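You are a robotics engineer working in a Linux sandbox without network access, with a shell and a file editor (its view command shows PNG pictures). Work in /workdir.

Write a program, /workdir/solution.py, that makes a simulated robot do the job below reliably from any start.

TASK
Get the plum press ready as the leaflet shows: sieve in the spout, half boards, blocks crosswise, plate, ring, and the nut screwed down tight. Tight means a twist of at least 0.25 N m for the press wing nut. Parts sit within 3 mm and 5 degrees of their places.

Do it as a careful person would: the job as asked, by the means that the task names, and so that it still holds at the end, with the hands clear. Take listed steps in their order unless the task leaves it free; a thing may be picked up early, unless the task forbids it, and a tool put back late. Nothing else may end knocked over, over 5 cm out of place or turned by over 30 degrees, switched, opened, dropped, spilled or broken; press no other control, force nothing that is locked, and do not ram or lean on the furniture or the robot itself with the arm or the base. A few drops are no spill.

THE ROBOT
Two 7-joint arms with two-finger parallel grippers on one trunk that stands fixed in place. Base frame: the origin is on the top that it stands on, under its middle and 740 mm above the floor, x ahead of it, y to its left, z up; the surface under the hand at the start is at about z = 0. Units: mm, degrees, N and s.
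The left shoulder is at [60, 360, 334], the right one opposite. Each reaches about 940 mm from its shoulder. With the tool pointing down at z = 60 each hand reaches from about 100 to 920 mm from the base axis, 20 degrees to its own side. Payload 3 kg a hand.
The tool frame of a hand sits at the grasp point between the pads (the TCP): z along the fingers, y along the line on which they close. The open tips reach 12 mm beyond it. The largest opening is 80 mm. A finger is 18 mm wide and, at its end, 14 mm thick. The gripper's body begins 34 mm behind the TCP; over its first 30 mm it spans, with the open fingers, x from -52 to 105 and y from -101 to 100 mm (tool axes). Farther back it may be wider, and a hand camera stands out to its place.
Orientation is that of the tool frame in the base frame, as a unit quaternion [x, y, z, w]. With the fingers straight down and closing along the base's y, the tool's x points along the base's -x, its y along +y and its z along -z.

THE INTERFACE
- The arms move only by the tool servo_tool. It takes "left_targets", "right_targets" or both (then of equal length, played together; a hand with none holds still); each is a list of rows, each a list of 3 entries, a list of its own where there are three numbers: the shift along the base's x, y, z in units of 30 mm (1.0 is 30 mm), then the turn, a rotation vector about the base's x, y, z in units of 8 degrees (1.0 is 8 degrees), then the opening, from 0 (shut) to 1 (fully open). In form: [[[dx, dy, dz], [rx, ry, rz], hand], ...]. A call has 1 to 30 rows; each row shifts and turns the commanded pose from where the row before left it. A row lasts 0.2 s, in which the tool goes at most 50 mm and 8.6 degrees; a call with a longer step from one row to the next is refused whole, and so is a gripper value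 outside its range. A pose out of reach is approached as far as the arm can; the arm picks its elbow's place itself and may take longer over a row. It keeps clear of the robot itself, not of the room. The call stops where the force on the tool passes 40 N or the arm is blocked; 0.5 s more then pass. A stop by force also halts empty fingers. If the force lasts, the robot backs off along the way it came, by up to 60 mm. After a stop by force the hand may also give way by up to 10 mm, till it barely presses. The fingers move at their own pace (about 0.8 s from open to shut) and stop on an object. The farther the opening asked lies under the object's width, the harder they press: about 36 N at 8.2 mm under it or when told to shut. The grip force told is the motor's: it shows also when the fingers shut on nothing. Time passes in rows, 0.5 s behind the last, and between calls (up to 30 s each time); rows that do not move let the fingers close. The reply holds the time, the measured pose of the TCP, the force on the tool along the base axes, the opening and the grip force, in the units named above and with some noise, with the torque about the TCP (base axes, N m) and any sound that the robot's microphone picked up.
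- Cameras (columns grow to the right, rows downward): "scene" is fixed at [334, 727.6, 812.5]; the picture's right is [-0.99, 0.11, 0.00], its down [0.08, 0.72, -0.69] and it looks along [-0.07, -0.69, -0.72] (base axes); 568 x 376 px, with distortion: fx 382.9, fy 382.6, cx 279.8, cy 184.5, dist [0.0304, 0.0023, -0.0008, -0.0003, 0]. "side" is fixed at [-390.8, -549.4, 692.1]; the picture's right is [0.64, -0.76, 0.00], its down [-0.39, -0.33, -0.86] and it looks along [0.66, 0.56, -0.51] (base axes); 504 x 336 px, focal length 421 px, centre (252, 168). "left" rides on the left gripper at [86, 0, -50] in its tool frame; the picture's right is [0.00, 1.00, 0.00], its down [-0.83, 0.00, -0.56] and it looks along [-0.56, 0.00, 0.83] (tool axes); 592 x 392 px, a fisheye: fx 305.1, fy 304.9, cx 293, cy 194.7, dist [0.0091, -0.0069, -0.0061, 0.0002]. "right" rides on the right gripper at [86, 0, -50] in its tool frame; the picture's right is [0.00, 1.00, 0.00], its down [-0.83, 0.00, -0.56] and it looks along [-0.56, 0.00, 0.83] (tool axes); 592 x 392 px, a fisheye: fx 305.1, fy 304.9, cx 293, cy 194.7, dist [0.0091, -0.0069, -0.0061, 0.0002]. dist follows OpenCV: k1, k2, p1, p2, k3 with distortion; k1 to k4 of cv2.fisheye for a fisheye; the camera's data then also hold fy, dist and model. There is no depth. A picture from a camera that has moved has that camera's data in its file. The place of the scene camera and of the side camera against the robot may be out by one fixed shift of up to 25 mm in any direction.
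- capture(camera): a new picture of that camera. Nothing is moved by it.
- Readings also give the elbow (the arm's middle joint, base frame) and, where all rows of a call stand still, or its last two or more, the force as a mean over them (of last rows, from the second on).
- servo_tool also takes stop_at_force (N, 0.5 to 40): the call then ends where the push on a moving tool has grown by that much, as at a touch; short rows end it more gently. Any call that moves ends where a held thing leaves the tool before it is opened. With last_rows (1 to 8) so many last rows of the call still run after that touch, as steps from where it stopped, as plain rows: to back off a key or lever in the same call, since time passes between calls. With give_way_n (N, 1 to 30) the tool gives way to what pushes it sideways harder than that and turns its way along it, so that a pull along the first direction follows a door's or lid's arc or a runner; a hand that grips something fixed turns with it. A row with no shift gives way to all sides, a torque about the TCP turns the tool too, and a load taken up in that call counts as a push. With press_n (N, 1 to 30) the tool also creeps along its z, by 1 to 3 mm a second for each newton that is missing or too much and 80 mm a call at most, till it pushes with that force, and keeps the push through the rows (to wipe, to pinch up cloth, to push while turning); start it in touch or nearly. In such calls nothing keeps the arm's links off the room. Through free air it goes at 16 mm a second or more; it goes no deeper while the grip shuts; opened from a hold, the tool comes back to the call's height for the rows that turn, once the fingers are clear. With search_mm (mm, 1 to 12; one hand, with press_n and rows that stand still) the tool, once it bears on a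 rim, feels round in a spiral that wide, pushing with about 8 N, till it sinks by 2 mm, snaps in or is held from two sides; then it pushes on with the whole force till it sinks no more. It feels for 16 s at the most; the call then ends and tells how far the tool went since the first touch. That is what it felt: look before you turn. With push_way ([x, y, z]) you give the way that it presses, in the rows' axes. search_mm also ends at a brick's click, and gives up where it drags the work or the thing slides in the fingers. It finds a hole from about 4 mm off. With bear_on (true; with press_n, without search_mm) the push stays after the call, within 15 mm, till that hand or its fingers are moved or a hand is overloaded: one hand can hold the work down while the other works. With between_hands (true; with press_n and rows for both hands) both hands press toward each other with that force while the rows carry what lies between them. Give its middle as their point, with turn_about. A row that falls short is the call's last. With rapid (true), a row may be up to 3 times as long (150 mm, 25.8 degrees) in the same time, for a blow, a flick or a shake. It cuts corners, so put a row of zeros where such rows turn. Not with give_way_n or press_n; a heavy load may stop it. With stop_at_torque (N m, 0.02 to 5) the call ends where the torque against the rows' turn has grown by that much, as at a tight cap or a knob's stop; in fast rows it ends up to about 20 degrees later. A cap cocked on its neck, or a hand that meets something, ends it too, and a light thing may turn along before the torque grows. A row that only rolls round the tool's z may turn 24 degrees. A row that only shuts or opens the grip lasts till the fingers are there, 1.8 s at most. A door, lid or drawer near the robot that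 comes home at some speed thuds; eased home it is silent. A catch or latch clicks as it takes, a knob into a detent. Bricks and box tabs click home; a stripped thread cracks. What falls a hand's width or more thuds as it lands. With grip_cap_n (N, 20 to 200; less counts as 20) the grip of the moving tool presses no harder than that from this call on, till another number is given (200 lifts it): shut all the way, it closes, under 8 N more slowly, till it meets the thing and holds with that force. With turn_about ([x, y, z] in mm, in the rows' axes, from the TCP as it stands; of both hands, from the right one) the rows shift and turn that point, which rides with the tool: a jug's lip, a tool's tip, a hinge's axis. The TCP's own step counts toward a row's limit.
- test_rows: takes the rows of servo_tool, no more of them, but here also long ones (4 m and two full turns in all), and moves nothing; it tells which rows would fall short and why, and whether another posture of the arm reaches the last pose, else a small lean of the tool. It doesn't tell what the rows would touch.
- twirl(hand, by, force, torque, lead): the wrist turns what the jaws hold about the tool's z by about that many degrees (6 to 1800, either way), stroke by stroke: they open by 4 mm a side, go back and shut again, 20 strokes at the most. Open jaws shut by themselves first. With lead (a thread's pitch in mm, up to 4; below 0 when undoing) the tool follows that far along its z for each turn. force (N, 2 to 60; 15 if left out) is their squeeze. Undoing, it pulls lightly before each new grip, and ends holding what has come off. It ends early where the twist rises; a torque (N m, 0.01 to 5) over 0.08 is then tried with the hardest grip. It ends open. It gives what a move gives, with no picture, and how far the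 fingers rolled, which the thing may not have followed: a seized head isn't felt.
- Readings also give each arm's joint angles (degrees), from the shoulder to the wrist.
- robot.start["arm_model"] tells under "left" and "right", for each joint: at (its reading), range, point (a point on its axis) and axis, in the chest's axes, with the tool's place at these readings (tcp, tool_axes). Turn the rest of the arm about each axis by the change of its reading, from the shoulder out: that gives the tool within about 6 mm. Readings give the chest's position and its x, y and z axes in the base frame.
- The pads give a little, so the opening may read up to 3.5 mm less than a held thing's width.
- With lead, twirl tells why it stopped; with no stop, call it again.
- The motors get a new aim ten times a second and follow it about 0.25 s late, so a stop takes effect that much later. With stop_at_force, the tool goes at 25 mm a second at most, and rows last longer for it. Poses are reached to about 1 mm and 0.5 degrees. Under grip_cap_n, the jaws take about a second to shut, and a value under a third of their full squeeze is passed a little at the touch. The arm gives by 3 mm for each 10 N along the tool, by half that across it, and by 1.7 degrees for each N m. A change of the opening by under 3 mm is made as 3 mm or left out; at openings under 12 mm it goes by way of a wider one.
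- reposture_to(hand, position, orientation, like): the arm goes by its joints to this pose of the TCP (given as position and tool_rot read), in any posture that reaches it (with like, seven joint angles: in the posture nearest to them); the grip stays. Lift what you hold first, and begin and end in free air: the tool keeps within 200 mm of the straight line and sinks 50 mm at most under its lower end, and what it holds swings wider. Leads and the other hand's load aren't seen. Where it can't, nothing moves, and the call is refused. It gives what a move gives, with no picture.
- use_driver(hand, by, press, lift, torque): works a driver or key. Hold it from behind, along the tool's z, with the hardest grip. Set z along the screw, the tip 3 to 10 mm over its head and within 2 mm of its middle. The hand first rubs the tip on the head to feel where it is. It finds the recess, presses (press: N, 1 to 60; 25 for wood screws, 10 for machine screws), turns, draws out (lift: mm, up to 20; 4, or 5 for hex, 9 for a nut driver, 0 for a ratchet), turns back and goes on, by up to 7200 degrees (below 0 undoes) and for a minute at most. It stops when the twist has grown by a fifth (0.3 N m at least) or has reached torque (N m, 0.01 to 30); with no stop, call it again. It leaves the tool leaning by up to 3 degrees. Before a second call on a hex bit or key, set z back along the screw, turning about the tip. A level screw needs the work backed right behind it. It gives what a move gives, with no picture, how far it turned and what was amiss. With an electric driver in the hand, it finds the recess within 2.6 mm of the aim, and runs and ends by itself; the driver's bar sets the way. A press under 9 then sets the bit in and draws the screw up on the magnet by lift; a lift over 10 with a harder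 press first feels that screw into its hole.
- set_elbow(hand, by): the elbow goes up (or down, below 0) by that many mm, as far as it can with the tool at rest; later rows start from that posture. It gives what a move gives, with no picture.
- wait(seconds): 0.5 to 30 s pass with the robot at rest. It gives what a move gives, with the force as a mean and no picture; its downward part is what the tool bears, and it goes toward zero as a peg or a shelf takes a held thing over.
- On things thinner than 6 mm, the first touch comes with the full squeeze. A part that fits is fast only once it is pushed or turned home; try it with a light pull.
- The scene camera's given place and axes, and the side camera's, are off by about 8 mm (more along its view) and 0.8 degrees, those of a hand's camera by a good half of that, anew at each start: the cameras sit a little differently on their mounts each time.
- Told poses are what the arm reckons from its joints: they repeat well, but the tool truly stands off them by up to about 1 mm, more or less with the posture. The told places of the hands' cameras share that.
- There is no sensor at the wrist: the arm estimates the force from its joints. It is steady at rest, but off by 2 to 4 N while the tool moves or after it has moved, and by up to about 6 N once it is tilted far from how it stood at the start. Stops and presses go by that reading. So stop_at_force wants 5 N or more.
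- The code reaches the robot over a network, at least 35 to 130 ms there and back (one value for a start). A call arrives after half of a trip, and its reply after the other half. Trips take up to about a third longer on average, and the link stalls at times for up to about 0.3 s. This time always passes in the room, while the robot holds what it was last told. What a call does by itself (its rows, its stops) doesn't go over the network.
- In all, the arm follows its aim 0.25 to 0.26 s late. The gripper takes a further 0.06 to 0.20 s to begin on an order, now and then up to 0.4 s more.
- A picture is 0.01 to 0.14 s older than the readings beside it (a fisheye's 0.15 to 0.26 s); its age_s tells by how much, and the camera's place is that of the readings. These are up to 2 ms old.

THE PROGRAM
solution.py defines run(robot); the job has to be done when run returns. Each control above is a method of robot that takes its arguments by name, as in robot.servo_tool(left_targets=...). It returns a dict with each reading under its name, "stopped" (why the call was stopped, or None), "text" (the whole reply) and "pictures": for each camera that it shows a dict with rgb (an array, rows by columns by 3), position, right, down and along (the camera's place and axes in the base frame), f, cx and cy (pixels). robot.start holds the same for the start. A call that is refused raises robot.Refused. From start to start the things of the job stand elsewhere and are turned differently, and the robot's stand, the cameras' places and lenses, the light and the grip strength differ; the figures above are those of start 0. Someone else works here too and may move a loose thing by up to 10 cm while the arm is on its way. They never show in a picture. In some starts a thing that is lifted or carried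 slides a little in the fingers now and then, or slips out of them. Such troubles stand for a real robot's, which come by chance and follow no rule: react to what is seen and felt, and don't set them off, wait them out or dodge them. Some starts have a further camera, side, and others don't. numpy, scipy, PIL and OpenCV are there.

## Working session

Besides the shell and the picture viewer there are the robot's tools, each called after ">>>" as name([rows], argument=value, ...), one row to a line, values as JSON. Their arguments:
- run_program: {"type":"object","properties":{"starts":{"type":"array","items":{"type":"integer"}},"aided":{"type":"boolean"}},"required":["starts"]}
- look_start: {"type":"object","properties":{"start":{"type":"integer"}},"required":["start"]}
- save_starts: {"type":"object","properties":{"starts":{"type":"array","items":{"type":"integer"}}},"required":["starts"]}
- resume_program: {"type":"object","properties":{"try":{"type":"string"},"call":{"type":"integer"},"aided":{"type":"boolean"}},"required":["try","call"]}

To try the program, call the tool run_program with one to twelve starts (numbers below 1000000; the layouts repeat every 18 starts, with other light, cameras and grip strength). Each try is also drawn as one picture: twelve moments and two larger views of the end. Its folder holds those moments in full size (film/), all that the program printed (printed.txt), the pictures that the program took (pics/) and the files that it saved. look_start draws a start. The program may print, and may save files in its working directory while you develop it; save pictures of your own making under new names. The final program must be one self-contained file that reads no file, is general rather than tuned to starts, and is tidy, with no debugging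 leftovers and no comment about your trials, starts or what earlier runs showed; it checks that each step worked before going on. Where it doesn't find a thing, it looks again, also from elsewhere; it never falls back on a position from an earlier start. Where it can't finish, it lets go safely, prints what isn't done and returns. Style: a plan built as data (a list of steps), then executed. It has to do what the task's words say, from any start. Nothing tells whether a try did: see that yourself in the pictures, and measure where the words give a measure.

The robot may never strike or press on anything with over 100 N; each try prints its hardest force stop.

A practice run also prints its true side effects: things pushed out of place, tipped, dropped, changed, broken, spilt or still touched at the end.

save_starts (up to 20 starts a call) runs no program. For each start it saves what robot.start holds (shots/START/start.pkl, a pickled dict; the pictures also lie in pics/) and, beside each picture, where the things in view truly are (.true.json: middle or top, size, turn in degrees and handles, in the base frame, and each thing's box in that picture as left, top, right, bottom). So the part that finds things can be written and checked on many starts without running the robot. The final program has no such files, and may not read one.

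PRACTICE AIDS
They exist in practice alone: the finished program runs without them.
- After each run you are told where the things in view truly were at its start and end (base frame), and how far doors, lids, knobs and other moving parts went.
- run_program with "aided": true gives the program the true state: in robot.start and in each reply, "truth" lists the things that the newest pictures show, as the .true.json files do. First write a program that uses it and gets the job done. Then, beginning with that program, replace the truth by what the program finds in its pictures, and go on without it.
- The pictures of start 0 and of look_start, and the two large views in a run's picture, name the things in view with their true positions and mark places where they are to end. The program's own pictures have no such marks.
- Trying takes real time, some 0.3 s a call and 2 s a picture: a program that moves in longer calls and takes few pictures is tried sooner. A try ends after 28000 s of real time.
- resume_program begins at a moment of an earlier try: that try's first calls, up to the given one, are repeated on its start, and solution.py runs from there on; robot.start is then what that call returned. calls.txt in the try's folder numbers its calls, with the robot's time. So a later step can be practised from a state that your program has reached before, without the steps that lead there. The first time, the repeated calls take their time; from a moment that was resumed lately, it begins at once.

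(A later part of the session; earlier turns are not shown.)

>>> run_program(starts=[162,163,164,165,166,167,168,169,170])

```text
start 162: the program ran to its end; ended at 929 s after 584 calls; force stops 0; side effects: none; picture: runs/036_start162/film.png
truly, at the start (base frame, mm): half board middle [169.0, -170.0, 14.0], turned -71.0 degrees; half board middle [388.0, -116.0, 14.0], turned -73.0 degrees; notched block middle [140.0, 132.0, 11.0], turned 33.0 degrees; notched block middle [231.0, 238.0, 11.0], turned 0.0 degrees; notched block middle [224.0, 303.0, 11.0], turned 9.0 degrees; notched block middle [288.0, 172.0, 11.0], turned -15.0 degrees; notched block middle [354.0, 246.0, 11.0], turned 3.0 degrees; notched block middle [347.0, 301.0, 11.0], turned 3.0 degrees; pressure plate middle [230.0, -385.0, 11.0], turned -112.0 degrees; thrust ring middle [248.0, -282.0, 5.0], turned -82.0 degrees; juice sieve middle [291.0, -204.0, 15.0], turned -81.0 degrees; press wing nut middle [515.0, -136.0, 12.0], turned -83.0 degrees; press leaflet middle [569.0, 227.0, 133.0], turned -104.0 degrees
truly, at the end (base frame, mm): half board middle [268.0, -1.0, 178.0], turned 91.0 degrees; half board middle [332.0, -1.0, 178.0], turned -90.0 degrees; notched block middle [301.0, 31.0, 223.0], turned 180.0 degrees; notched block middle [267.0, -1.0, 206.0], turned -90.0 degrees; notched block middle [300.0, 31.0, 189.0], turned 0.0 degrees; notched block middle [301.0, -32.0, 223.0], turned 180.0 degrees; notched block middle [332.0, 0.0, 206.0], turned -90.0 degrees; notched block middle [299.0, -32.0, 189.0], turned 0.0 degrees; pressure plate middle [300.0, -1.0, 244.0], turned -21.0 degrees; thrust ring middle [299.0, -1.0, 259.0], turned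 -56.0 degrees; juice sieve middle [183.0, 0.0, 99.0], turned 99.0 degrees; press wing nut middle [300.0, 0.0, 276.0], turned -27.0 degrees
layer 3, block 1: the block slipped out of the hand
layer 3, block 2: the part had to change its hold
The press is ready.

start 163: the program ran to its end; ended at 942 s after 542 calls; force stops 0; side effects: none; picture: runs/036_start163/film.png
truly, at the start (base frame, mm): half board middle [170.0, 10.0, 14.0], turned -79.0 degrees; half board middle [373.0, -56.0, 14.0], turned -99.0 degrees; notched block middle [169.0, 235.0, 11.0], turned 12.0 degrees; notched block middle [278.0, 324.0, 11.0], turned 33.0 degrees; notched block middle [182.0, 456.0, 11.0], turned -1.0 degrees; notched block middle [411.0, 310.0, 11.0], turned -42.0 degrees; notched block middle [403.0, 391.0, 11.0], turned 7.0 degrees; notched block middle [382.0, 478.0, 11.0], turned 0.0 degrees; pressure plate middle [174.0, -208.0, 11.0], turned -59.0 degrees; thrust ring middle [429.0, -202.0, 5.0], turned -99.0 degrees; juice sieve middle [585.0, -20.0, 15.0], turned -70.0 degrees; press wing nut middle [459.0, 45.0, 12.0], turned -94.0 degrees; press leaflet middle [590.0, 341.0, 133.0], turned -90.0 degrees
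truly, at the end (base frame, mm): half board middle [319.0, 150.0, 178.0], turned 90.0 degrees; half board middle [381.0, 149.0, 178.0], turned -90.0 degrees; notched block middle [350.0, 183.0, 223.0], turned 0.0 degrees; notched block middle [317.0, 150.0, 206.0], turned -90.0 degrees; notched block middle [382.0, 151.0, 206.0], turned -90.0 degrees; notched block middle [351.0, 119.0, 223.0], turned -179.0 degrees; notched block middle [350.0, 181.0, 189.0], turned 0.0 degrees; notched block middle [350.0, 118.0, 189.0], turned 0.0 degrees; pressure plate middle [350.0, 149.0, 244.0], turned -29.0 degrees; thrust ring middle [351.0, 149.0, 259.0], turned -53.0 degrees; juice sieve middle [233.0, 150.0, 99.0], turned 35.0 degrees; press wing nut middle [350.0, 150.0, 276.0], turned -27.0 degrees
near half board: the part had to change its hold
layer 3, block 2: the block had to be drawn into the open
The press is ready.

start 164: the program ran to its end; ended at 766 s after 477 calls; force stops 0; side effects: none; picture: runs/036_start164/film.png
truly, at the start (base frame, mm): half board middle [216.0, -247.0, 14.0], turned -80.0 degrees; half board middle [347.0, -150.0, 14.0], turned -103.0 degrees; notched block middle [138.0, 115.0, 11.0], turned 19.0 degrees; notched block middle [162.0, 200.0, 11.0], turned 7.0 degrees; notched block middle [192.0, 292.0, 11.0], turned 41.0 degrees; notched block middle [339.0, 105.0, 11.0], turned 4.0 degrees; notched block middle [332.0, 220.0, 11.0], turned -13.0 degrees; notched block middle [423.0, 291.0, 11.0], turned 4.0 degrees; pressure plate middle [241.0, -381.0, 11.0], turned -84.0 degrees; thrust ring middle [346.0, -370.0, 5.0], turned -110.0 degrees; juice sieve middle [513.0, -247.0, 15.0],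 turned -117.0 degrees; press wing nut middle [473.0, -110.0, 12.0], turned -107.0 degrees; press leaflet middle [611.0, 182.0, 133.0], turned -90.0 degrees
truly, at the end (base frame, mm): half board middle [332.0, -1.0, 178.0], turned -90.0 degrees; half board middle [268.0, -1.0, 178.0], turned 89.0 degrees; notched block middle [299.0, -32.0, 223.0], turned -1.0 degrees; notched block middle [267.0, 0.0, 206.0], turned -90.0 degrees; notched block middle [332.0, 0.0, 206.0], turned -90.0 degrees; notched block middle [300.0, 32.0, 223.0], turned 0.0 degrees; notched block middle [300.0, 32.0, 189.0], turned 0.0 degrees; notched block middle [300.0, -32.0, 189.0], turned 0.0 degrees; pressure plate middle [300.0, 0.0, 244.0], turned 5.0 degrees; thrust ring middle [299.0, 0.0, 259.0], turned -65.0 degrees; juice sieve middle [183.0, 0.0, 99.0], turned 19.0 degrees; press wing nut middle [300.0, 0.0, 276.0], turned -35.0 degrees
The press is ready.

start 165: the program ran to its end; ended at 830 s after 510 calls; force stops 0; side effects: none; picture: runs/036_start165/film.png
truly, at the start (base frame, mm): half board middle [218.0, -268.0, 14.0], turned -60.0 degrees; half board middle [362.0, -184.0, 14.0], turned -113.0 degrees; notched block middle [251.0, 105.0, 11.0], turned -26.0 degrees; notched block middle [219.0, 198.0, 11.0], turned -9.0 degrees; notched block middle [199.0, 273.0, 11.0], turned -1.0 degrees; notched block middle [433.0, 126.0, 11.0], turned -4.0 degrees; notched block middle [345.0, 189.0, 11.0], turned 20.0 degrees; notched block middle [358.0, 293.0, 11.0], turned 24.0 degrees; pressure plate middle [276.0, -448.0, 11.0], turned -113.0 degrees; thrust ring middle [382.0, -362.0, 5.0], turned -63.0 degrees; juice sieve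 middle [472.0, -276.0, 15.0], turned -125.0 degrees; press wing nut middle [500.0, -180.0, 12.0], turned -101.0 degrees; press leaflet middle [651.0, 182.0, 133.0], turned -74.0 degrees
truly, at the end (base frame, mm): half board middle [381.0, -52.0, 178.0], turned -91.0 degrees; half board middle [319.0, -50.0, 178.0], turned 90.0 degrees; notched block middle [350.0, -18.0, 223.0], turned 180.0 degrees; notched block middle [318.0, -50.0, 206.0], turned -90.0 degrees; notched block middle [349.0, -82.0, 223.0], turned 0.0 degrees; notched block middle [350.0, -18.0, 189.0], turned 0.0 degrees; notched block middle [382.0, -50.0, 206.0], turned -90.0 degrees; notched block middle [350.0, -83.0, 189.0], turned -1.0 degrees; pressure plate middle [349.0, -49.0, 244.0], turned -52.0 degrees; thrust ring middle [350.0, -50.0, 259.0], turned -36.0 degrees; juice sieve middle [233.0, -50.0, 99.0], turned 25.0 degrees; press wing nut middle [350.0, -50.0, 275.0], turned -49.0 degrees
near half board: the part had to change its hold
The press is ready.

start 166: the program ran to its end; ended at 858 s after 510 calls; force stops 0; side effects: none; picture: runs/036_start166/film.png
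truly, at the start (base frame, mm): half board middle [230.0, -96.0, 14.0], turned -126.0 degrees; half board middle [402.0, -123.0, 14.0], turned -99.0 degrees; notched block middle [271.0, 218.0, 11.0], turned 25.0 degrees; notched block middle [252.0, 302.0, 11.0], turned -4.0 degrees; notched block middle [284.0, 395.0, 11.0], turned -31.0 degrees; notched block middle [497.0, 121.0, 11.0], turned 18.0 degrees; notched block middle [419.0, 213.0, 11.0], turned -7.0 degrees; notched block middle [426.0, 364.0, 11.0], turned 23.0 degrees; pressure plate middle [218.0, -278.0, 11.0], turned -95.0 degrees; thrust ring middle [434.0, -306.0, 5.0], turned -57.0 degrees; juice sieve middle [510.0, -222.0, 15.0], turned -93.0 degrees; press wing nut middle [530.0, -105.0, 12.0], turned -54.0 degrees; press leaflet middle [632.0, 393.0, 133.0], turned -98.0 degrees
truly, at the end (base frame, mm): half board middle [318.0, 50.0, 178.0], turned 89.0 degrees; half board middle [382.0, 49.0, 178.0], turned -90.0 degrees; notched block middle [350.0, 17.0, 223.0], turned 0.0 degrees; notched block middle [350.0, 17.0, 189.0], turned 0.0 degrees; notched block middle [350.0, 82.0, 189.0], turned 0.0 degrees; notched block middle [350.0, 83.0, 223.0], turned 0.0 degrees; notched block middle [319.0, 50.0, 206.0], turned -90.0 degrees; notched block middle [382.0, 50.0, 206.0], turned -90.0 degrees; pressure plate middle [350.0, 50.0, 244.0], turned -65.0 degrees; thrust ring middle [350.0, 50.0, 259.0], turned -12.0 degrees; juice sieve middle [233.0, 51.0, 99.0], turned 26.0 degrees; press wing nut middle [350.0, 50.0, 276.0], turned -26.0 degrees; press leaflet middle [632.0, 393.0, 133.0], turned -98.0 degrees
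near half board: the part had to change its hold
layer 3, block 2: the part had to change its hold
The press is ready.

start 167: the program ran to its end; ended at 934 s after 616 calls; force stops 0; side effects: none; picture: runs/036_start167/film.png
truly, at the start (base frame, mm): half board middle [178.0, -127.0, 14.0], turned -89.0 degrees; half board middle [312.0, -180.0, 14.0], turned -87.0 degrees; notched block middle [214.0, 93.0, 11.0], turned -10.0 degrees; notched block middle [203.0, 166.0, 11.0], turned -18.0 degrees; notched block middle [207.0, 259.0, 11.0], turned -22.0 degrees; notched block middle [394.0, 114.0, 11.0], turned 14.0 degrees; notched block middle [355.0, 213.0, 11.0], turned -4.0 degrees; notched block middle [368.0, 322.0, 11.0], turned 18.0 degrees; pressure plate middle [222.0, -374.0, 11.0], turned -109.0 degrees; thrust ring middle [369.0, -309.0, 5.0], turned -72.0 degrees; juice sieve middle [394.0, -200.0, 15.0], turned -103.0 degrees; press wing nut middle [479.0, -135.0, 12.0], turned -89.0 degrees; press leaflet middle [645.0, 360.0, 133.0], turned -104.0 degrees
truly, at the end (base frame, mm): half board middle [318.0, 0.0, 178.0], turned 89.0 degrees; half board middle [382.0, -1.0, 178.0], turned -90.0 degrees; notched block middle [350.0, -32.0, 223.0], turned -180.0 degrees; notched block middle [318.0, 0.0, 206.0], turned -90.0 degrees; notched block middle [350.0, 33.0, 189.0], turned 0.0 degrees; notched block middle [382.0, -1.0, 206.0], turned -90.0 degrees; notched block middle [351.0, 32.0, 223.0], turned 180.0 degrees; notched block middle [350.0, -33.0, 189.0], turned -1.0 degrees; pressure plate middle [350.0, 0.0, 244.0], turned -49.0 degrees; thrust ring middle [350.0, 0.0, 259.0], turned -28.0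 degrees; juice sieve middle [233.0, 0.0, 99.0], turned 62.0 degrees; press wing nut middle [350.0, 0.0, 275.0], turned -46.0 degrees; press leaflet middle [645.0, 360.0, 133.0], turned -104.0 degrees
near half board: the part had to change its hold
layer 1, block 2: the block slipped out of the hand
layer 3, block 1: the block slipped out of the hand
The press is ready.

start 168: the program ran to its end; ended at 974 s after 579 calls; force stops 0; side effects: none; picture: runs/036_start168/film.png
truly, at the start (base frame, mm): half board middle [216.0, 2.0, 14.0], turned -99.0 degrees; half board middle [336.0, -24.0, 14.0], turned -63.0 degrees; notched block middle [221.0, 306.0, 11.0], turned 10.0 degrees; notched block middle [238.0, 380.0, 11.0], turned -5.0 degrees; notched block middle [281.0, 500.0, 11.0], turned -33.0 degrees; notched block middle [411.0, 325.0, 11.0], turned -23.0 degrees; notched block middle [397.0, 400.0, 11.0], turned -6.0 degrees; notched block middle [410.0, 474.0, 11.0], turned 6.0 degrees; pressure plate middle [131.0, -160.0, 11.0], turned -118.0 degrees; thrust ring middle [258.0, -179.0, 5.0], turned -94.0 degrees; juice sieve middle [330.0, -165.0, 15.0], turned -98.0 degrees; press wing nut middle [451.0, -45.0, 12.0], turned -76.0 degrees; press leaflet middle [634.0, 327.0, 133.0], turned -75.0 degrees
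truly, at the end (base frame, mm): half board middle [318.0, 151.0, 178.0], turned 90.0 degrees; half board middle [381.0, 150.0, 178.0], turned -90.0 degrees; notched block middle [350.0, 183.0, 223.0], turned 0.0 degrees; notched block middle [350.0, 182.0, 189.0], turned 0.0 degrees; notched block middle [318.0, 150.0, 206.0], turned -90.0 degrees; notched block middle [350.0, 119.0, 223.0], turned 1.0 degrees; notched block middle [350.0, 117.0, 189.0], turned 0.0 degrees; notched block middle [383.0, 150.0, 206.0], turned -90.0 degrees; pressure plate middle [350.0, 149.0, 244.0], turned -72.0 degrees; thrust ring middle [350.0, 150.0, 259.0], turned -78.0 degrees; juice sieve middle [234.0, 150.0, 99.0], turned 53.0 degrees; press wing nut middle [350.0, 150.0, 276.0], turned -136.0 degrees
far half board: the board is not where it was
near half board: the part had to change its hold
layer 3, block 1: the block had to be drawn into the open
layer 3, block 2: the block had to be drawn into the open
plate: the plate did not go in
nut screwed down tight: the nut is not yet down and tight
The press is ready.

start 169: the program ran to its end; ended at 948 s after 572 calls; force stops 0; side effects: none; picture: runs/036_start169/film.png
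truly, at the start (base frame, mm): half board middle [145.0, 31.0, 14.0], turned -58.0 degrees; half board middle [445.0, 11.0, 14.0], turned -98.0 degrees; notched block middle [187.0, 254.0, 11.0], turned 31.0 degrees; notched block middle [279.0, 337.0, 11.0], turned -15.0 degrees; notched block middle [221.0, 398.0, 11.0], turned -1.0 degrees; notched block middle [409.0, 285.0, 11.0], turned -18.0 degrees; notched block middle [384.0, 398.0, 11.0], turned 4.0 degrees; notched block middle [381.0, 483.0, 11.0], turned 19.0 degrees; pressure plate middle [143.0, -163.0, 11.0], turned -78.0 degrees; thrust ring middle [292.0, -139.0, 5.0], turned -108.0 degrees; juice sieve middle [442.0, -154.0, 15.0], turned -89.0 degrees; press wing nut middle [561.0, 98.0, 12.0], turned -94.0 degrees; press leaflet middle [650.0, 465.0, 133.0], turned -102.0 degrees
truly, at the end (base frame, mm): half board middle [319.0, 150.0, 178.0], turned 90.0 degrees; half board middle [381.0, 149.0, 178.0], turned -90.0 degrees; notched block middle [350.0, 117.0, 223.0], turned 0.0 degrees; notched block middle [318.0, 150.0, 206.0], turned -90.0 degrees; notched block middle [382.0, 149.0, 206.0], turned -90.0 degrees; notched block middle [351.0, 181.0, 223.0], turned 0.0 degrees; notched block middle [350.0, 182.0, 189.0], turned 0.0 degrees; notched block middle [350.0, 118.0, 189.0], turned 0.0 degrees; pressure plate middle [351.0, 149.0, 244.0], turned -48.0 degrees; thrust ring middle [350.0, 149.0, 259.0], turned -78.0 degrees; juice sieve middle [233.0, 150.0, 99.0], turned 30.0 degrees; press wing nut middle [350.0, 150.0, 276.0], turned -23.0 degrees; press leaflet middle [650.0, 465.0, 133.0], turned -102.0 degrees
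layer 2, block 2: the part had to change its hold
layer 3, block 1: the block had to be drawn into the open
layer 3, block 1: the block has shifted
layer 3, block 2: the block had to be drawn into the open
layer 3, block 2: the block is not where it was
The press is ready.

start 170: the program ran to its end; ended at 1014 s after 633 calls; force stops 0; side effects: none; picture: runs/036_start170/film.png
truly, at the start (base frame, mm): half board middle [198.0, -227.0, 14.0], turned -98.0 degrees; half board middle [303.0, -229.0, 14.0], turned -117.0 degrees; notched block middle [219.0, 60.0, 11.0], turned -26.0 degrees; notched block middle [172.0, 184.0, 11.0], turned -11.0 degrees; notched block middle [269.0, 278.0, 11.0], turned -19.0 degrees; notched block middle [404.0, 76.0, 11.0], turned 24.0 degrees; notched block middle [318.0, 172.0, 11.0], turned 14.0 degrees; notched block middle [421.0, 274.0, 11.0], turned 4.0 degrees; pressure plate middle [231.0, -380.0, 11.0], turned -80.0 degrees; thrust ring middle [414.0, -246.0, 5.0], turned -99.0 degrees; juice sieve middle [551.0, -332.0, 15.0], turned -79.0 degrees; press wing nut middle [495.0, -246.0, 12.0], turned -91.0 degrees; press leaflet middle [618.0, 265.0, 133.0], turned -81.0 degrees
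truly, at the end (base frame, mm): half board middle [319.0, -51.0, 178.0], turned 90.0 degrees; half board middle [381.0, -50.0, 178.0], turned -90.0 degrees; notched block middle [350.0, -19.0, 223.0], turned 180.0 degrees; notched block middle [350.0, -83.0, 223.0], turned 0.0 degrees; notched block middle [318.0, -50.0, 206.0], turned -90.0 degrees; notched block middle [350.0, -18.0, 189.0], turned 0.0 degrees; notched block middle [350.0, -82.0, 189.0], turned 0.0 degrees; notched block middle [382.0, -50.0, 206.0], turned -90.0 degrees; pressure plate middle [350.0, -50.0, 244.0], turned -16.0 degrees; thrust ring middle [350.0, -51.0, 259.0], turned -39.0 degrees; juice sieve middle [233.0, -50.0, 99.0], turned 116.0 degrees; press wing nut middle [350.0, -50.0, 276.0], turned -121.0 degrees; press leaflet middle [618.0, 265.0, 133.0], turned -81.0 degrees
nut on the spindle: the nut slipped out of the hand
nut on the spindle: the part had to change its hold
nut on the spindle: the nut did not go in
nut on the spindle: the nut did not go in
nut on the spindle: the nut did not go in
nut on the spindle: the part had to change its hold
The press is ready.
```

```bash
cd /workdir && cmp solution.py tmp/clean_v2.py && wc -l solution.py && ls | head -60
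```

```text
1899 solution.py
dev
pics
runs
shots
solution.py
src
start0
tmp
```

>>> run_program(starts=[171,172,173,174,175,176,177,178,179])

```text
start 171: the program ran to its end; ended at 806 s after 501 calls; force stops 0; side effects: none; picture: runs/037_start171/film.png
truly, at the start (base frame, mm): half board middle [127.0, -208.0, 14.0], turned -118.0 degrees; half board middle [247.0, -169.0, 14.0], turned -84.0 degrees; notched block middle [235.0, 113.0, 11.0], turned -9.0 degrees; notched block middle [194.0, 203.0, 11.0], turned 1.0 degrees; notched block middle [249.0, 260.0, 11.0], turned 18.0 degrees; notched block middle [360.0, 116.0, 11.0], turned 15.0 degrees; notched block middle [372.0, 192.0, 11.0], turned -12.0 degrees; notched block middle [395.0, 279.0, 11.0], turned -25.0 degrees; pressure plate middle [274.0, -439.0, 11.0], turned -87.0 degrees; thrust ring middle [455.0, -270.0, 5.0], turned -125.0 degrees; juice sieve middle [343.0, -206.0, 15.0], turned -102.0 degrees; press wing nut middle [558.0, -172.0, 12.0], turned -86.0 degrees; press leaflet middle [640.0, 271.0, 133.0], turned -71.0 degrees
truly, at the end (base frame, mm): half board middle [382.0, -50.0, 178.0], turned -90.0 degrees; half board middle [318.0, -49.0, 178.0], turned 90.0 degrees; notched block middle [351.0, -18.0, 223.0], turned 180.0 degrees; notched block middle [382.0, -49.0, 206.0], turned -90.0 degrees; notched block middle [350.0, -18.0, 189.0], turned 0.0 degrees; notched block middle [350.0, -82.0, 223.0], turned 0.0 degrees; notched block middle [317.0, -51.0, 206.0], turned -90.0 degrees; notched block middle [350.0, -81.0, 189.0], turned 180.0 degrees; pressure plate middle [350.0, -50.0, 244.0], turned -13.0 degrees; thrust ring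 middle [349.0, -50.0, 259.0], turned -110.0 degrees; juice sieve middle [233.0, -50.0, 99.0], turned 108.0 degrees; press wing nut middle [350.0, -50.0, 276.0], turned -29.0 degrees; press leaflet middle [640.0, 271.0, 133.0], turned -71.0 degrees
near half board: the part had to change its hold
The press is ready.

start 172: the program ran to its end; ended at 888 s after 579 calls; force stops 0; side effects: none; picture: runs/037_start172/film.png
truly, at the start (base frame, mm): half board middle [183.0, -149.0, 14.0], turned -87.0 degrees; half board middle [276.0, -159.0, 14.0], turned -73.0 degrees; notched block middle [234.0, 144.0, 11.0], turned -6.0 degrees; notched block middle [243.0, 210.0, 11.0], turned -8.0 degrees; notched block middle [283.0, 342.0, 11.0], turned 15.0 degrees; notched block middle [421.0, 171.0, 11.0], turned 9.0 degrees; notched block middle [404.0, 237.0, 11.0], turned 2.0 degrees; notched block middle [414.0, 291.0, 11.0], turned 9.0 degrees; pressure plate middle [218.0, -333.0, 11.0], turned -102.0 degrees; thrust ring middle [396.0, -353.0, 5.0], turned -70.0 degrees; juice sieve middle [440.0, -207.0, 15.0], turned -81.0 degrees; press wing nut middle [563.0, -72.0, 12.0], turned -90.0 degrees; press leaflet middle [607.0, 331.0, 133.0], turned -96.0 degrees
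truly, at the end (base frame, mm): half board middle [318.0, 0.0, 178.0], turned 89.0 degrees; half board middle [382.0, -1.0, 178.0], turned -91.0 degrees; notched block middle [351.0, 32.0, 223.0], turned 180.0 degrees; notched block middle [350.0, -33.0, 223.0], turned 0.0 degrees; notched block middle [350.0, -34.0, 189.0], turned 0.0 degrees; notched block middle [318.0, 0.0, 206.0], turned -90.0 degrees; notched block middle [382.0, 0.0, 206.0], turned -90.0 degrees; notched block middle [350.0, 32.0, 189.0], turned 0.0 degrees; pressure plate middle [350.0, 0.0, 244.0], turned -58.0 degrees; thrust ring middle [350.0, 0.0, 259.0], turned 43.0 degrees; juice sieve middle [233.0, 1.0, 99.0], turned 88.0 degrees; press wing nut middle [350.0, 0.0, 276.0], turned -28.0 degrees; press leaflet middle [607.0, 331.0, 133.0], turned -96.0 degrees
ring: the ring is not where it was
ring: the ring slipped out of the hand
The press is ready.

start 173: the program ran to its end; ended at 1449 s after 745 calls; force stops 0; side effects: none; picture: runs/037_start173/film.png
truly, at the start (base frame, mm): half board middle [178.0, -275.0, 14.0], turned -87.0 degrees; half board middle [455.0, -330.0, 14.0], turned -98.0 degrees; notched block middle [376.0, -27.0, 11.0], turned 10.0 degrees; notched block middle [212.0, 62.0, 11.0], turned 9.0 degrees; notched block middle [147.0, 118.0, 11.0], turned -4.0 degrees; notched block middle [404.0, 31.0, 11.0], turned -3.0 degrees; notched block middle [282.0, 113.0, 11.0], turned 2.0 degrees; notched block middle [295.0, 198.0, 11.0], turned 36.0 degrees; pressure plate middle [162.0, -485.0, 11.0], turned -74.0 degrees; thrust ring middle [318.0, -483.0, 5.0], turned -114.0 degrees; juice sieve middle [370.0, -392.0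, 15.0], turned -75.0 degrees; press wing nut middle [573.0, -261.0, 12.0], turned -69.0 degrees; press leaflet middle [623.0, 27.0, 133.0], turned -90.0 degrees
truly, at the end (base frame, mm): half board middle [319.0, -150.0, 178.0], turned 90.0 degrees; half board middle [381.0, -150.0, 178.0], turned -89.0 degrees; notched block middle [350.0, -118.0, 223.0], turned -1.0 degrees; notched block middle [382.0, -150.0, 206.0], turned -90.0 degrees; notched block middle [317.0, -150.0, 206.0], turned -91.0 degrees; notched block middle [348.0, -182.0, 223.0], turned -1.0 degrees; notched block middle [350.0, -118.0, 189.0], turned 0.0 degrees; notched block middle [349.0, -183.0, 189.0], turned 0.0 degrees; pressure plate middle [350.0, -150.0, 244.0], turned 30.0 degrees; thrust ring middle [349.0, -149.0, 259.0], turned -24.0 degrees; juice sieve middle [233.0, -150.0, 99.0], turned 61.0 degrees; press wing nut middle [350.0, -150.0, 276.0], turned -39.0 degrees
near half board: the board had to be drawn into the open
near half board: the board is not where it was
near half board: the board had to be drawn into the open
near half board: the board is not where it was
near half board: the board had to be drawn into the open
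near half board: the board is not where it was
near half board: the board had to be drawn into the open
near half board: the board is not where it was
near half board: the board had to be drawn into the open
near half board: the board is not where it was
near half board: the board can't be got at
near half board: the board had to be drawn into the open
near half board: the board is not where it was
near half board: the board had to be drawn into the open
near half board: the board is not where it was
near half board: the board had to be drawn into the open
The press is ready.

start 174: the program ran to its end; ended at 861 s after 560 calls; force stops 0; side effects: none; picture: runs/037_start174/film.png
truly, at the start (base frame, mm): half board middle [176.0, -260.0, 14.0], turned -85.0 degrees; half board middle [296.0, -268.0, 14.0], turned -121.0 degrees; notched block middle [218.0, 69.0, 11.0], turned -14.0 degrees; notched block middle [196.0, 160.0, 11.0], turned 16.0 degrees; notched block middle [225.0, 279.0, 11.0], turned -11.0 degrees; notched block middle [467.0, 124.0, 11.0], turned -11.0 degrees; notched block middle [344.0, 96.0, 11.0], turned -31.0 degrees; notched block middle [437.0, 267.0, 11.0], turned 40.0 degrees; pressure plate middle [283.0, -444.0, 11.0], turned -89.0 degrees; thrust ring middle [479.0, -395.0, 5.0], turned -89.0 degrees; juice sieve middle [480.0, -338.0, 15.0], turned -98.0 degrees; press wing nut middle [448.0, -236.0, 12.0], turned -71.0 degrees
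truly, at the end (base frame, mm): half board middle [319.0, -50.0, 178.0], turned 90.0 degrees; half board middle [381.0, -50.0, 178.0], turned -90.0 degrees; notched block middle [349.0, -81.0, 223.0], turned 180.0 degrees; notched block middle [350.0, -18.0, 189.0], turned 0.0 degrees; notched block middle [349.0, -83.0, 189.0], turned 0.0 degrees; notched block middle [382.0, -50.0, 206.0], turned -90.0 degrees; notched block middle [350.0, -17.0, 223.0], turned 179.0 degrees; notched block middle [317.0, -50.0, 206.0], turned -91.0 degrees; pressure plate middle [350.0, -50.0, 244.0], turned -15.0 degrees; thrust ring middle [349.0, -51.0, 259.0], turned 1.0 degrees; juice sieve middle [233.0, -50.0, 99.0], turned -26.0 degrees; press wing nut middle [350.0, -50.0, 276.0], turned 53.0 degrees
layer 1, block 2: the block slipped out of the hand
plate: the plate slipped out of the hand
plate: the plate did not go in
The press is ready.

start 175: the program ran to its end; ended at 822 s after 490 calls; force stops 0; side effects: none; picture: runs/037_start175/film.png
truly, at the start (base frame, mm): half board middle [212.0, -234.0, 14.0], turned -89.0 degrees; half board middle [359.0, -216.0, 14.0], turned -65.0 degrees; notched block middle [255.0, 56.0, 11.0], turned 39.0 degrees; notched block middle [250.0, 146.0, 11.0], turned 10.0 degrees; notched block middle [175.0, 232.0, 11.0], turned -19.0 degrees; notched block middle [401.0, 109.0, 11.0], turned -3.0 degrees; notched block middle [395.0, 192.0, 11.0], turned 7.0 degrees; notched block middle [312.0, 289.0, 11.0], turned -17.0 degrees; pressure plate middle [281.0, -403.0, 11.0], turned -114.0 degrees; thrust ring middle [404.0, -398.0, 5.0], turned -64.0 degrees; juice sieve middle [518.0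, -338.0, 15.0], turned -108.0 degrees; press wing nut middle [484.0, -232.0, 12.0], turned -67.0 degrees; press leaflet middle [595.0, 218.0, 133.0], turned -94.0 degrees
truly, at the end (base frame, mm): half board middle [381.0, -50.0, 178.0], turned -90.0 degrees; half board middle [318.0, -50.0, 178.0], turned 90.0 degrees; notched block middle [350.0, -18.0, 223.0], turned 0.0 degrees; notched block middle [318.0, -50.0, 206.0], turned -91.0 degrees; notched block middle [350.0, -18.0, 189.0], turned 0.0 degrees; notched block middle [350.0, -82.0, 223.0], turned 0.0 degrees; notched block middle [382.0, -50.0, 206.0], turned -90.0 degrees; notched block middle [350.0, -82.0, 189.0], turned 0.0 degrees; pressure plate middle [350.0, -50.0, 244.0], turned -54.0 degrees; thrust ring middle [350.0, -50.0, 259.0], turned -20.0 degrees; juice sieve middle [233.0, -50.0, 99.0], turned 72.0 degrees; press wing nut middle [350.0, -50.0, 275.0], turned -50.0 degrees; press leaflet middle [595.0, 218.0, 133.0], turned -94.0 degrees
layer 3, block 2: the block had to be drawn into the open
The press is ready.

start 176: the program ran to its end; ended at 1178 s after 602 calls; force stops 0; side effects: none; picture: runs/037_start176/film.png
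truly, at the start (base frame, mm): half board middle [248.0, -25.0, 14.0], turned -122.0 degrees; half board middle [357.0, -64.0, 14.0], turned -87.0 degrees; notched block middle [193.0, 248.0, 11.0], turned -29.0 degrees; notched block middle [277.0, 339.0, 11.0], turned -23.0 degrees; notched block middle [217.0, 416.0, 11.0], turned 0.0 degrees; notched block middle [472.0, 205.0, 11.0], turned 25.0 degrees; notched block middle [464.0, 318.0, 11.0], turned -13.0 degrees; notched block middle [377.0, 441.0, 11.0], turned -21.0 degrees; pressure plate middle [159.0, -155.0, 11.0], turned -90.0 degrees; thrust ring middle [288.0, -167.0, 5.0], turned -75.0 degrees; juice sieve middle [463.0, -26.0, 15.0], turned -79.0 degrees; press wing nut middle [471.0, 56.0, 12.0], turned -73.0 degrees
truly, at the end (base frame, mm): half board middle [319.0, 150.0, 178.0], turned 91.0 degrees; half board middle [381.0, 150.0, 178.0], turned -90.0 degrees; notched block middle [349.0, 182.0, 223.0], turned 0.0 degrees; notched block middle [349.0, 118.0, 223.0], turned 0.0 degrees; notched block middle [349.0, 183.0, 189.0], turned 0.0 degrees; notched block middle [317.0, 150.0, 206.0], turned -90.0 degrees; notched block middle [381.0, 150.0, 206.0], turned -90.0 degrees; notched block middle [350.0, 118.0, 189.0], turned 0.0 degrees; pressure plate middle [350.0, 150.0, 244.0], turned -45.0 degrees; thrust ring middle [350.0, 151.0, 259.0], turned -31.0 degrees; juice sieve middle [234.0, 150.0, 99.0], turned -4.0 degrees; press wing nut middle [350.0, 150.0, 276.0], turned -27.0 degrees
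layer 2, block 2: the part had to change its hold
layer 3, block 1: the part had to change its hold
layer 3, block 2: the block can't be got at
layer 3, block 2: the block can't be got at
layer 3, block 2: the block had to be drawn into the open
layer 3, block 2: the block has shifted
layer 3, block 2: the part had to change its hold
The press is ready.

start 177: the program ran to its end; ended at 884 s after 556 calls; force stops 0; side effects: none; picture: runs/037_start177/film.png
truly, at the start (base frame, mm): half board middle [198.0, -139.0, 14.0], turned -74.0 degrees; half board middle [320.0, -212.0, 14.0], turned -86.0 degrees; notched block middle [187.0, 139.0, 11.0], turned -17.0 degrees; notched block middle [134.0, 221.0, 11.0], turned 25.0 degrees; notched block middle [276.0, 350.0, 11.0], turned 4.0 degrees; notched block middle [319.0, 138.0, 11.0], turned 22.0 degrees; notched block middle [344.0, 235.0, 11.0], turned 0.0 degrees; notched block middle [317.0, 287.0, 11.0], turned -9.0 degrees; pressure plate middle [207.0, -364.0, 11.0], turned -109.0 degrees; thrust ring middle [353.0, -346.0, 5.0], turned -120.0 degrees; juice sieve middle [473.0, -264.0, 15.0], turned -114.0 degrees; press wing nut middle [419.0, -171.0, 12.0], turned -73.0 degrees; press leaflet middle [582.0, 350.0, 133.0], turned -72.0 degrees
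truly, at the end (base frame, mm): half board middle [268.0, 0.0, 178.0], turned 90.0 degrees; half board middle [331.0, 0.0, 178.0], turned -90.0 degrees; notched block middle [300.0, -31.0, 223.0], turned 180.0 degrees; notched block middle [300.0, 33.0, 223.0], turned 0.0 degrees; notched block middle [300.0, -32.0, 189.0], turned 0.0 degrees; notched block middle [299.0, 31.0, 189.0], turned 0.0 degrees; notched block middle [332.0, 0.0, 206.0], turned -90.0 degrees; notched block middle [268.0, 0.0, 206.0], turned -90.0 degrees; pressure plate middle [301.0, 1.0, 244.0], turned -48.0 degrees; thrust ring middle [300.0, 0.0, 259.0], turned -90.0 degrees; juice sieve middle [183.0, 0.0, 99.0], turned 66.0 degrees; press wing nut middle [300.0, 0.0, 275.0], turned -48.0 degrees; press leaflet middle [582.0, 350.0, 133.0], turned -72.0 degrees
near half board: the part had to change its hold
layer 3, block 2: the block had to be drawn into the open
layer 3, block 2: the block slipped out of the hand
The press is ready.

start 178: the program ran to its end; ended at 1220 s after 721 calls; force stops 0; side effects: none; picture: runs/037_start178/film.png
truly, at the start (base frame, mm): half board middle [66.0, -140.0, 14.0], turned -121.0 degrees; half board middle [441.0, -74.0, 14.0], turned -54.0 degrees; notched block middle [165.0, 85.0, 11.0], turned 0.0 degrees; notched block middle [104.0, 132.0, 11.0], turned 0.0 degrees; notched block middle [154.0, 222.0, 11.0], turned 9.0 degrees; notched block middle [402.0, 177.0, 11.0], turned 3.0 degrees; notched block middle [371.0, 238.0, 11.0], turned 4.0 degrees; notched block middle [308.0, 350.0, 11.0], turned -18.0 degrees; pressure plate middle [206.0, -366.0, 11.0], turned -125.0 degrees; thrust ring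 middle [259.0, -238.0, 5.0], turned -111.0 degrees; juice sieve middle [417.0, -324.0, 15.0], turned -55.0 degrees; press wing nut middle [441.0, -193.0, 12.0], turned -84.0 degrees; press leaflet middle [623.0, 368.0, 133.0], turned -88.0 degrees
truly, at the end (base frame, mm): half board middle [269.0, 0.0, 178.0], turned 90.0 degrees; half board middle [331.0, -1.0, 178.0], turned -91.0 degrees; notched block middle [300.0, 33.0, 223.0], turned 180.0 degrees; notched block middle [300.0, -32.0, 223.0], turned 0.0 degrees; notched block middle [331.0, 0.0, 206.0], turned -90.0 degrees; notched block middle [300.0, 32.0, 189.0], turned 0.0 degrees; notched block middle [268.0, 0.0, 206.0], turned -90.0 degrees; notched block middle [299.0, -33.0, 189.0], turned 0.0 degrees; pressure plate middle [300.0, 0.0, 244.0], turned -49.0 degrees; thrust ring middle [300.0, 0.0, 259.0], turned -37.0 degrees; juice sieve middle [183.0, 0.0, 99.0], turned 125.0 degrees; press wing nut middle [300.0, 0.0, 275.0], turned -46.0 degrees; press leaflet middle [623.0, 368.0, 133.0], turned -88.0 degrees
near half board: the part had to change its hold
layer 2, block 1: the block is not where it was
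layer 3, block 1: the block was not to be seen in the hand
layer 3, block 2: the block slipped out of the hand
layer 3, block 2: the block has shifted
layer 3, block 2: the block has shifted
layer 3, block 2: the block has slid in the fingers
layer 3, block 2: the part had to change its hold
layer 3, block 2: the part had to change its hold
The press is ready.

start 179: the program ran to its end; ended at 792 s after 488 calls; force stops 0; side effects: none; picture: runs/037_start179/film.png
truly, at the start (base frame, mm): half board middle [235.0, -282.0, 14.0], turned -82.0 degrees; half board middle [350.0, -213.0, 14.0], turned -104.0 degrees; notched block middle [254.0, 83.0, 11.0], turned 19.0 degrees; notched block middle [180.0, 171.0, 11.0], turned -22.0 degrees; notched block middle [162.0, 261.0, 11.0], turned 10.0 degrees; notched block middle [407.0, 91.0, 11.0], turned 15.0 degrees; notched block middle [379.0, 173.0, 11.0], turned 30.0 degrees; notched block middle [307.0, 281.0, 11.0], turned -4.0 degrees; pressure plate middle [265.0, -425.0, 11.0], turned -102.0 degrees; thrust ring middle [368.0, -335.0, 5.0], turned -124.0 degrees; juice sieve middle [567.0, -257.0, 15.0], turned -79.0 degrees; press wing nut middle [466.0, -229.0, 12.0], turned -61.0 degrees; press leaflet middle [691.0, 193.0, 133.0], turned -87.0 degrees
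truly, at the end (base frame, mm): half board middle [382.0, -51.0, 178.0], turned -90.0 degrees; half board middle [319.0, -50.0, 178.0], turned 90.0 degrees; notched block middle [350.0, -18.0, 223.0], turned 0.0 degrees; notched block middle [318.0, -50.0, 206.0], turned -90.0 degrees; notched block middle [350.0, -82.0, 223.0], turned 0.0 degrees; notched block middle [382.0, -50.0, 206.0], turned -90.0 degrees; notched block middle [350.0, -18.0, 189.0], turned 0.0 degrees; notched block middle [350.0, -82.0, 189.0], turned 0.0 degrees; pressure plate middle [349.0, -50.0, 244.0], turned -43.0 degrees; thrust ring middle [350.0, -50.0, 259.0], turned -93.0 degrees; juice sieve middle [233.0, -50.0, 99.0], turned 86.0 degrees; press wing nut middle [350.0, -50.0, 276.0], turned 54.0 degrees
layer 3, block 2: the block had to be drawn into the open
The press is ready.
```

```bash
cd /workdir && ls runs/037_start173 && for s in 171 172 173 174 175 176 177 178 179; do echo "== $s"; tail -n 14 runs/037_start$s/calls.txt | cut -c1-220; done | head -80; grep -n -i "torque" solution.py | head -30
```

```text
calls.txt
film
film.png
pics
printed.txt
solution.py
== 171
488 776.2 s servo_tool
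489 778.4 s servo_tool
490 779.1 s servo_tool
491 780.5 s servo_tool
492 782.1 s servo_tool
493 783.3 s servo_tool
494 796.1 s twirl
495 797.0 s servo_tool
496 798.6 s servo_tool
497 799.7 s wait
498 799.7 s capture
499 800.3 s test_rows
500 803.9 s servo_tool
501 805.8 s servo_tool
== 172
566 859.4 s servo_tool
567 861.6 s servo_tool
568 862.3 s servo_tool
569 863.7 s servo_tool
570 865.1 s servo_tool
571 866.3 s servo_tool
572 878.8 s twirl
573 879.7 s servo_tool
574 881.3 s servo_tool
575 882.3 s wait
576 882.4 s capture
577 882.8 s test_rows
578 886.2 s servo_tool
579 888.2 s servo_tool
== 173
732 1419.5 s servo_tool
733 1421.6 s servo_tool
734 1422.4 s servo_tool
735 1424.2 s servo_tool
736 1426.0 s servo_tool
737 1427.1 s servo_tool
738 1439.9 s twirl
739 1440.9 s servo_tool
740 1442.4 s servo_tool
741 1443.5 s wait
742 1443.5 s capture
743 1444.0 s test_rows
744 1447.6 s servo_tool
745 1449.1 s servo_tool
== 174
547 830.1 s servo_tool
548 832.3 s servo_tool
549 833.2 s servo_tool
550 835.0 s servo_tool
551 837.0 s servo_tool
552 838.1 s servo_tool
553 850.6 s twirl
554 851.6 s servo_tool
555 853.1 s servo_tool
556 854.2 s wait
557 854.3 s capture
558 854.8 s test_rows
559 858.2 s servo_tool
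560 860.7 s servo_tool
== 175
477 792.4 s servo_tool
478 794.6 s servo_tool
479 795.3 s servo_tool
480 796.9 s servo_tool
481 799.6 s servo_tool
482 800.8 s servo_tool
483 813.2 s twirl
484 814.2 s servo_tool
485 815.8 s servo_tool
486 816.9 s wait
487 816.9 s capture
488 817.6 s test_rows
489 821.0 s servo_tool
490 822.4 s servo_tool
== 176
589 1147.9 s servo_tool
590 1150.1 s servo_tool
591 1150.9 s servo_tool
592 1152.6 s servo_tool
1846:            ended = not caught or arm.screw(180, 7.5, stop_at_torque=TWIST)
1852:        felt = caught and arm.note(self.robot.twirl(hand=arm.name, by=20, force=60, torque=TWIST, lead=PITCH))
1857:        if "torque asked" not in (felt or "") or (inv(press) @ nut.pose)[2, 3] > step.at[2] + 3:
```

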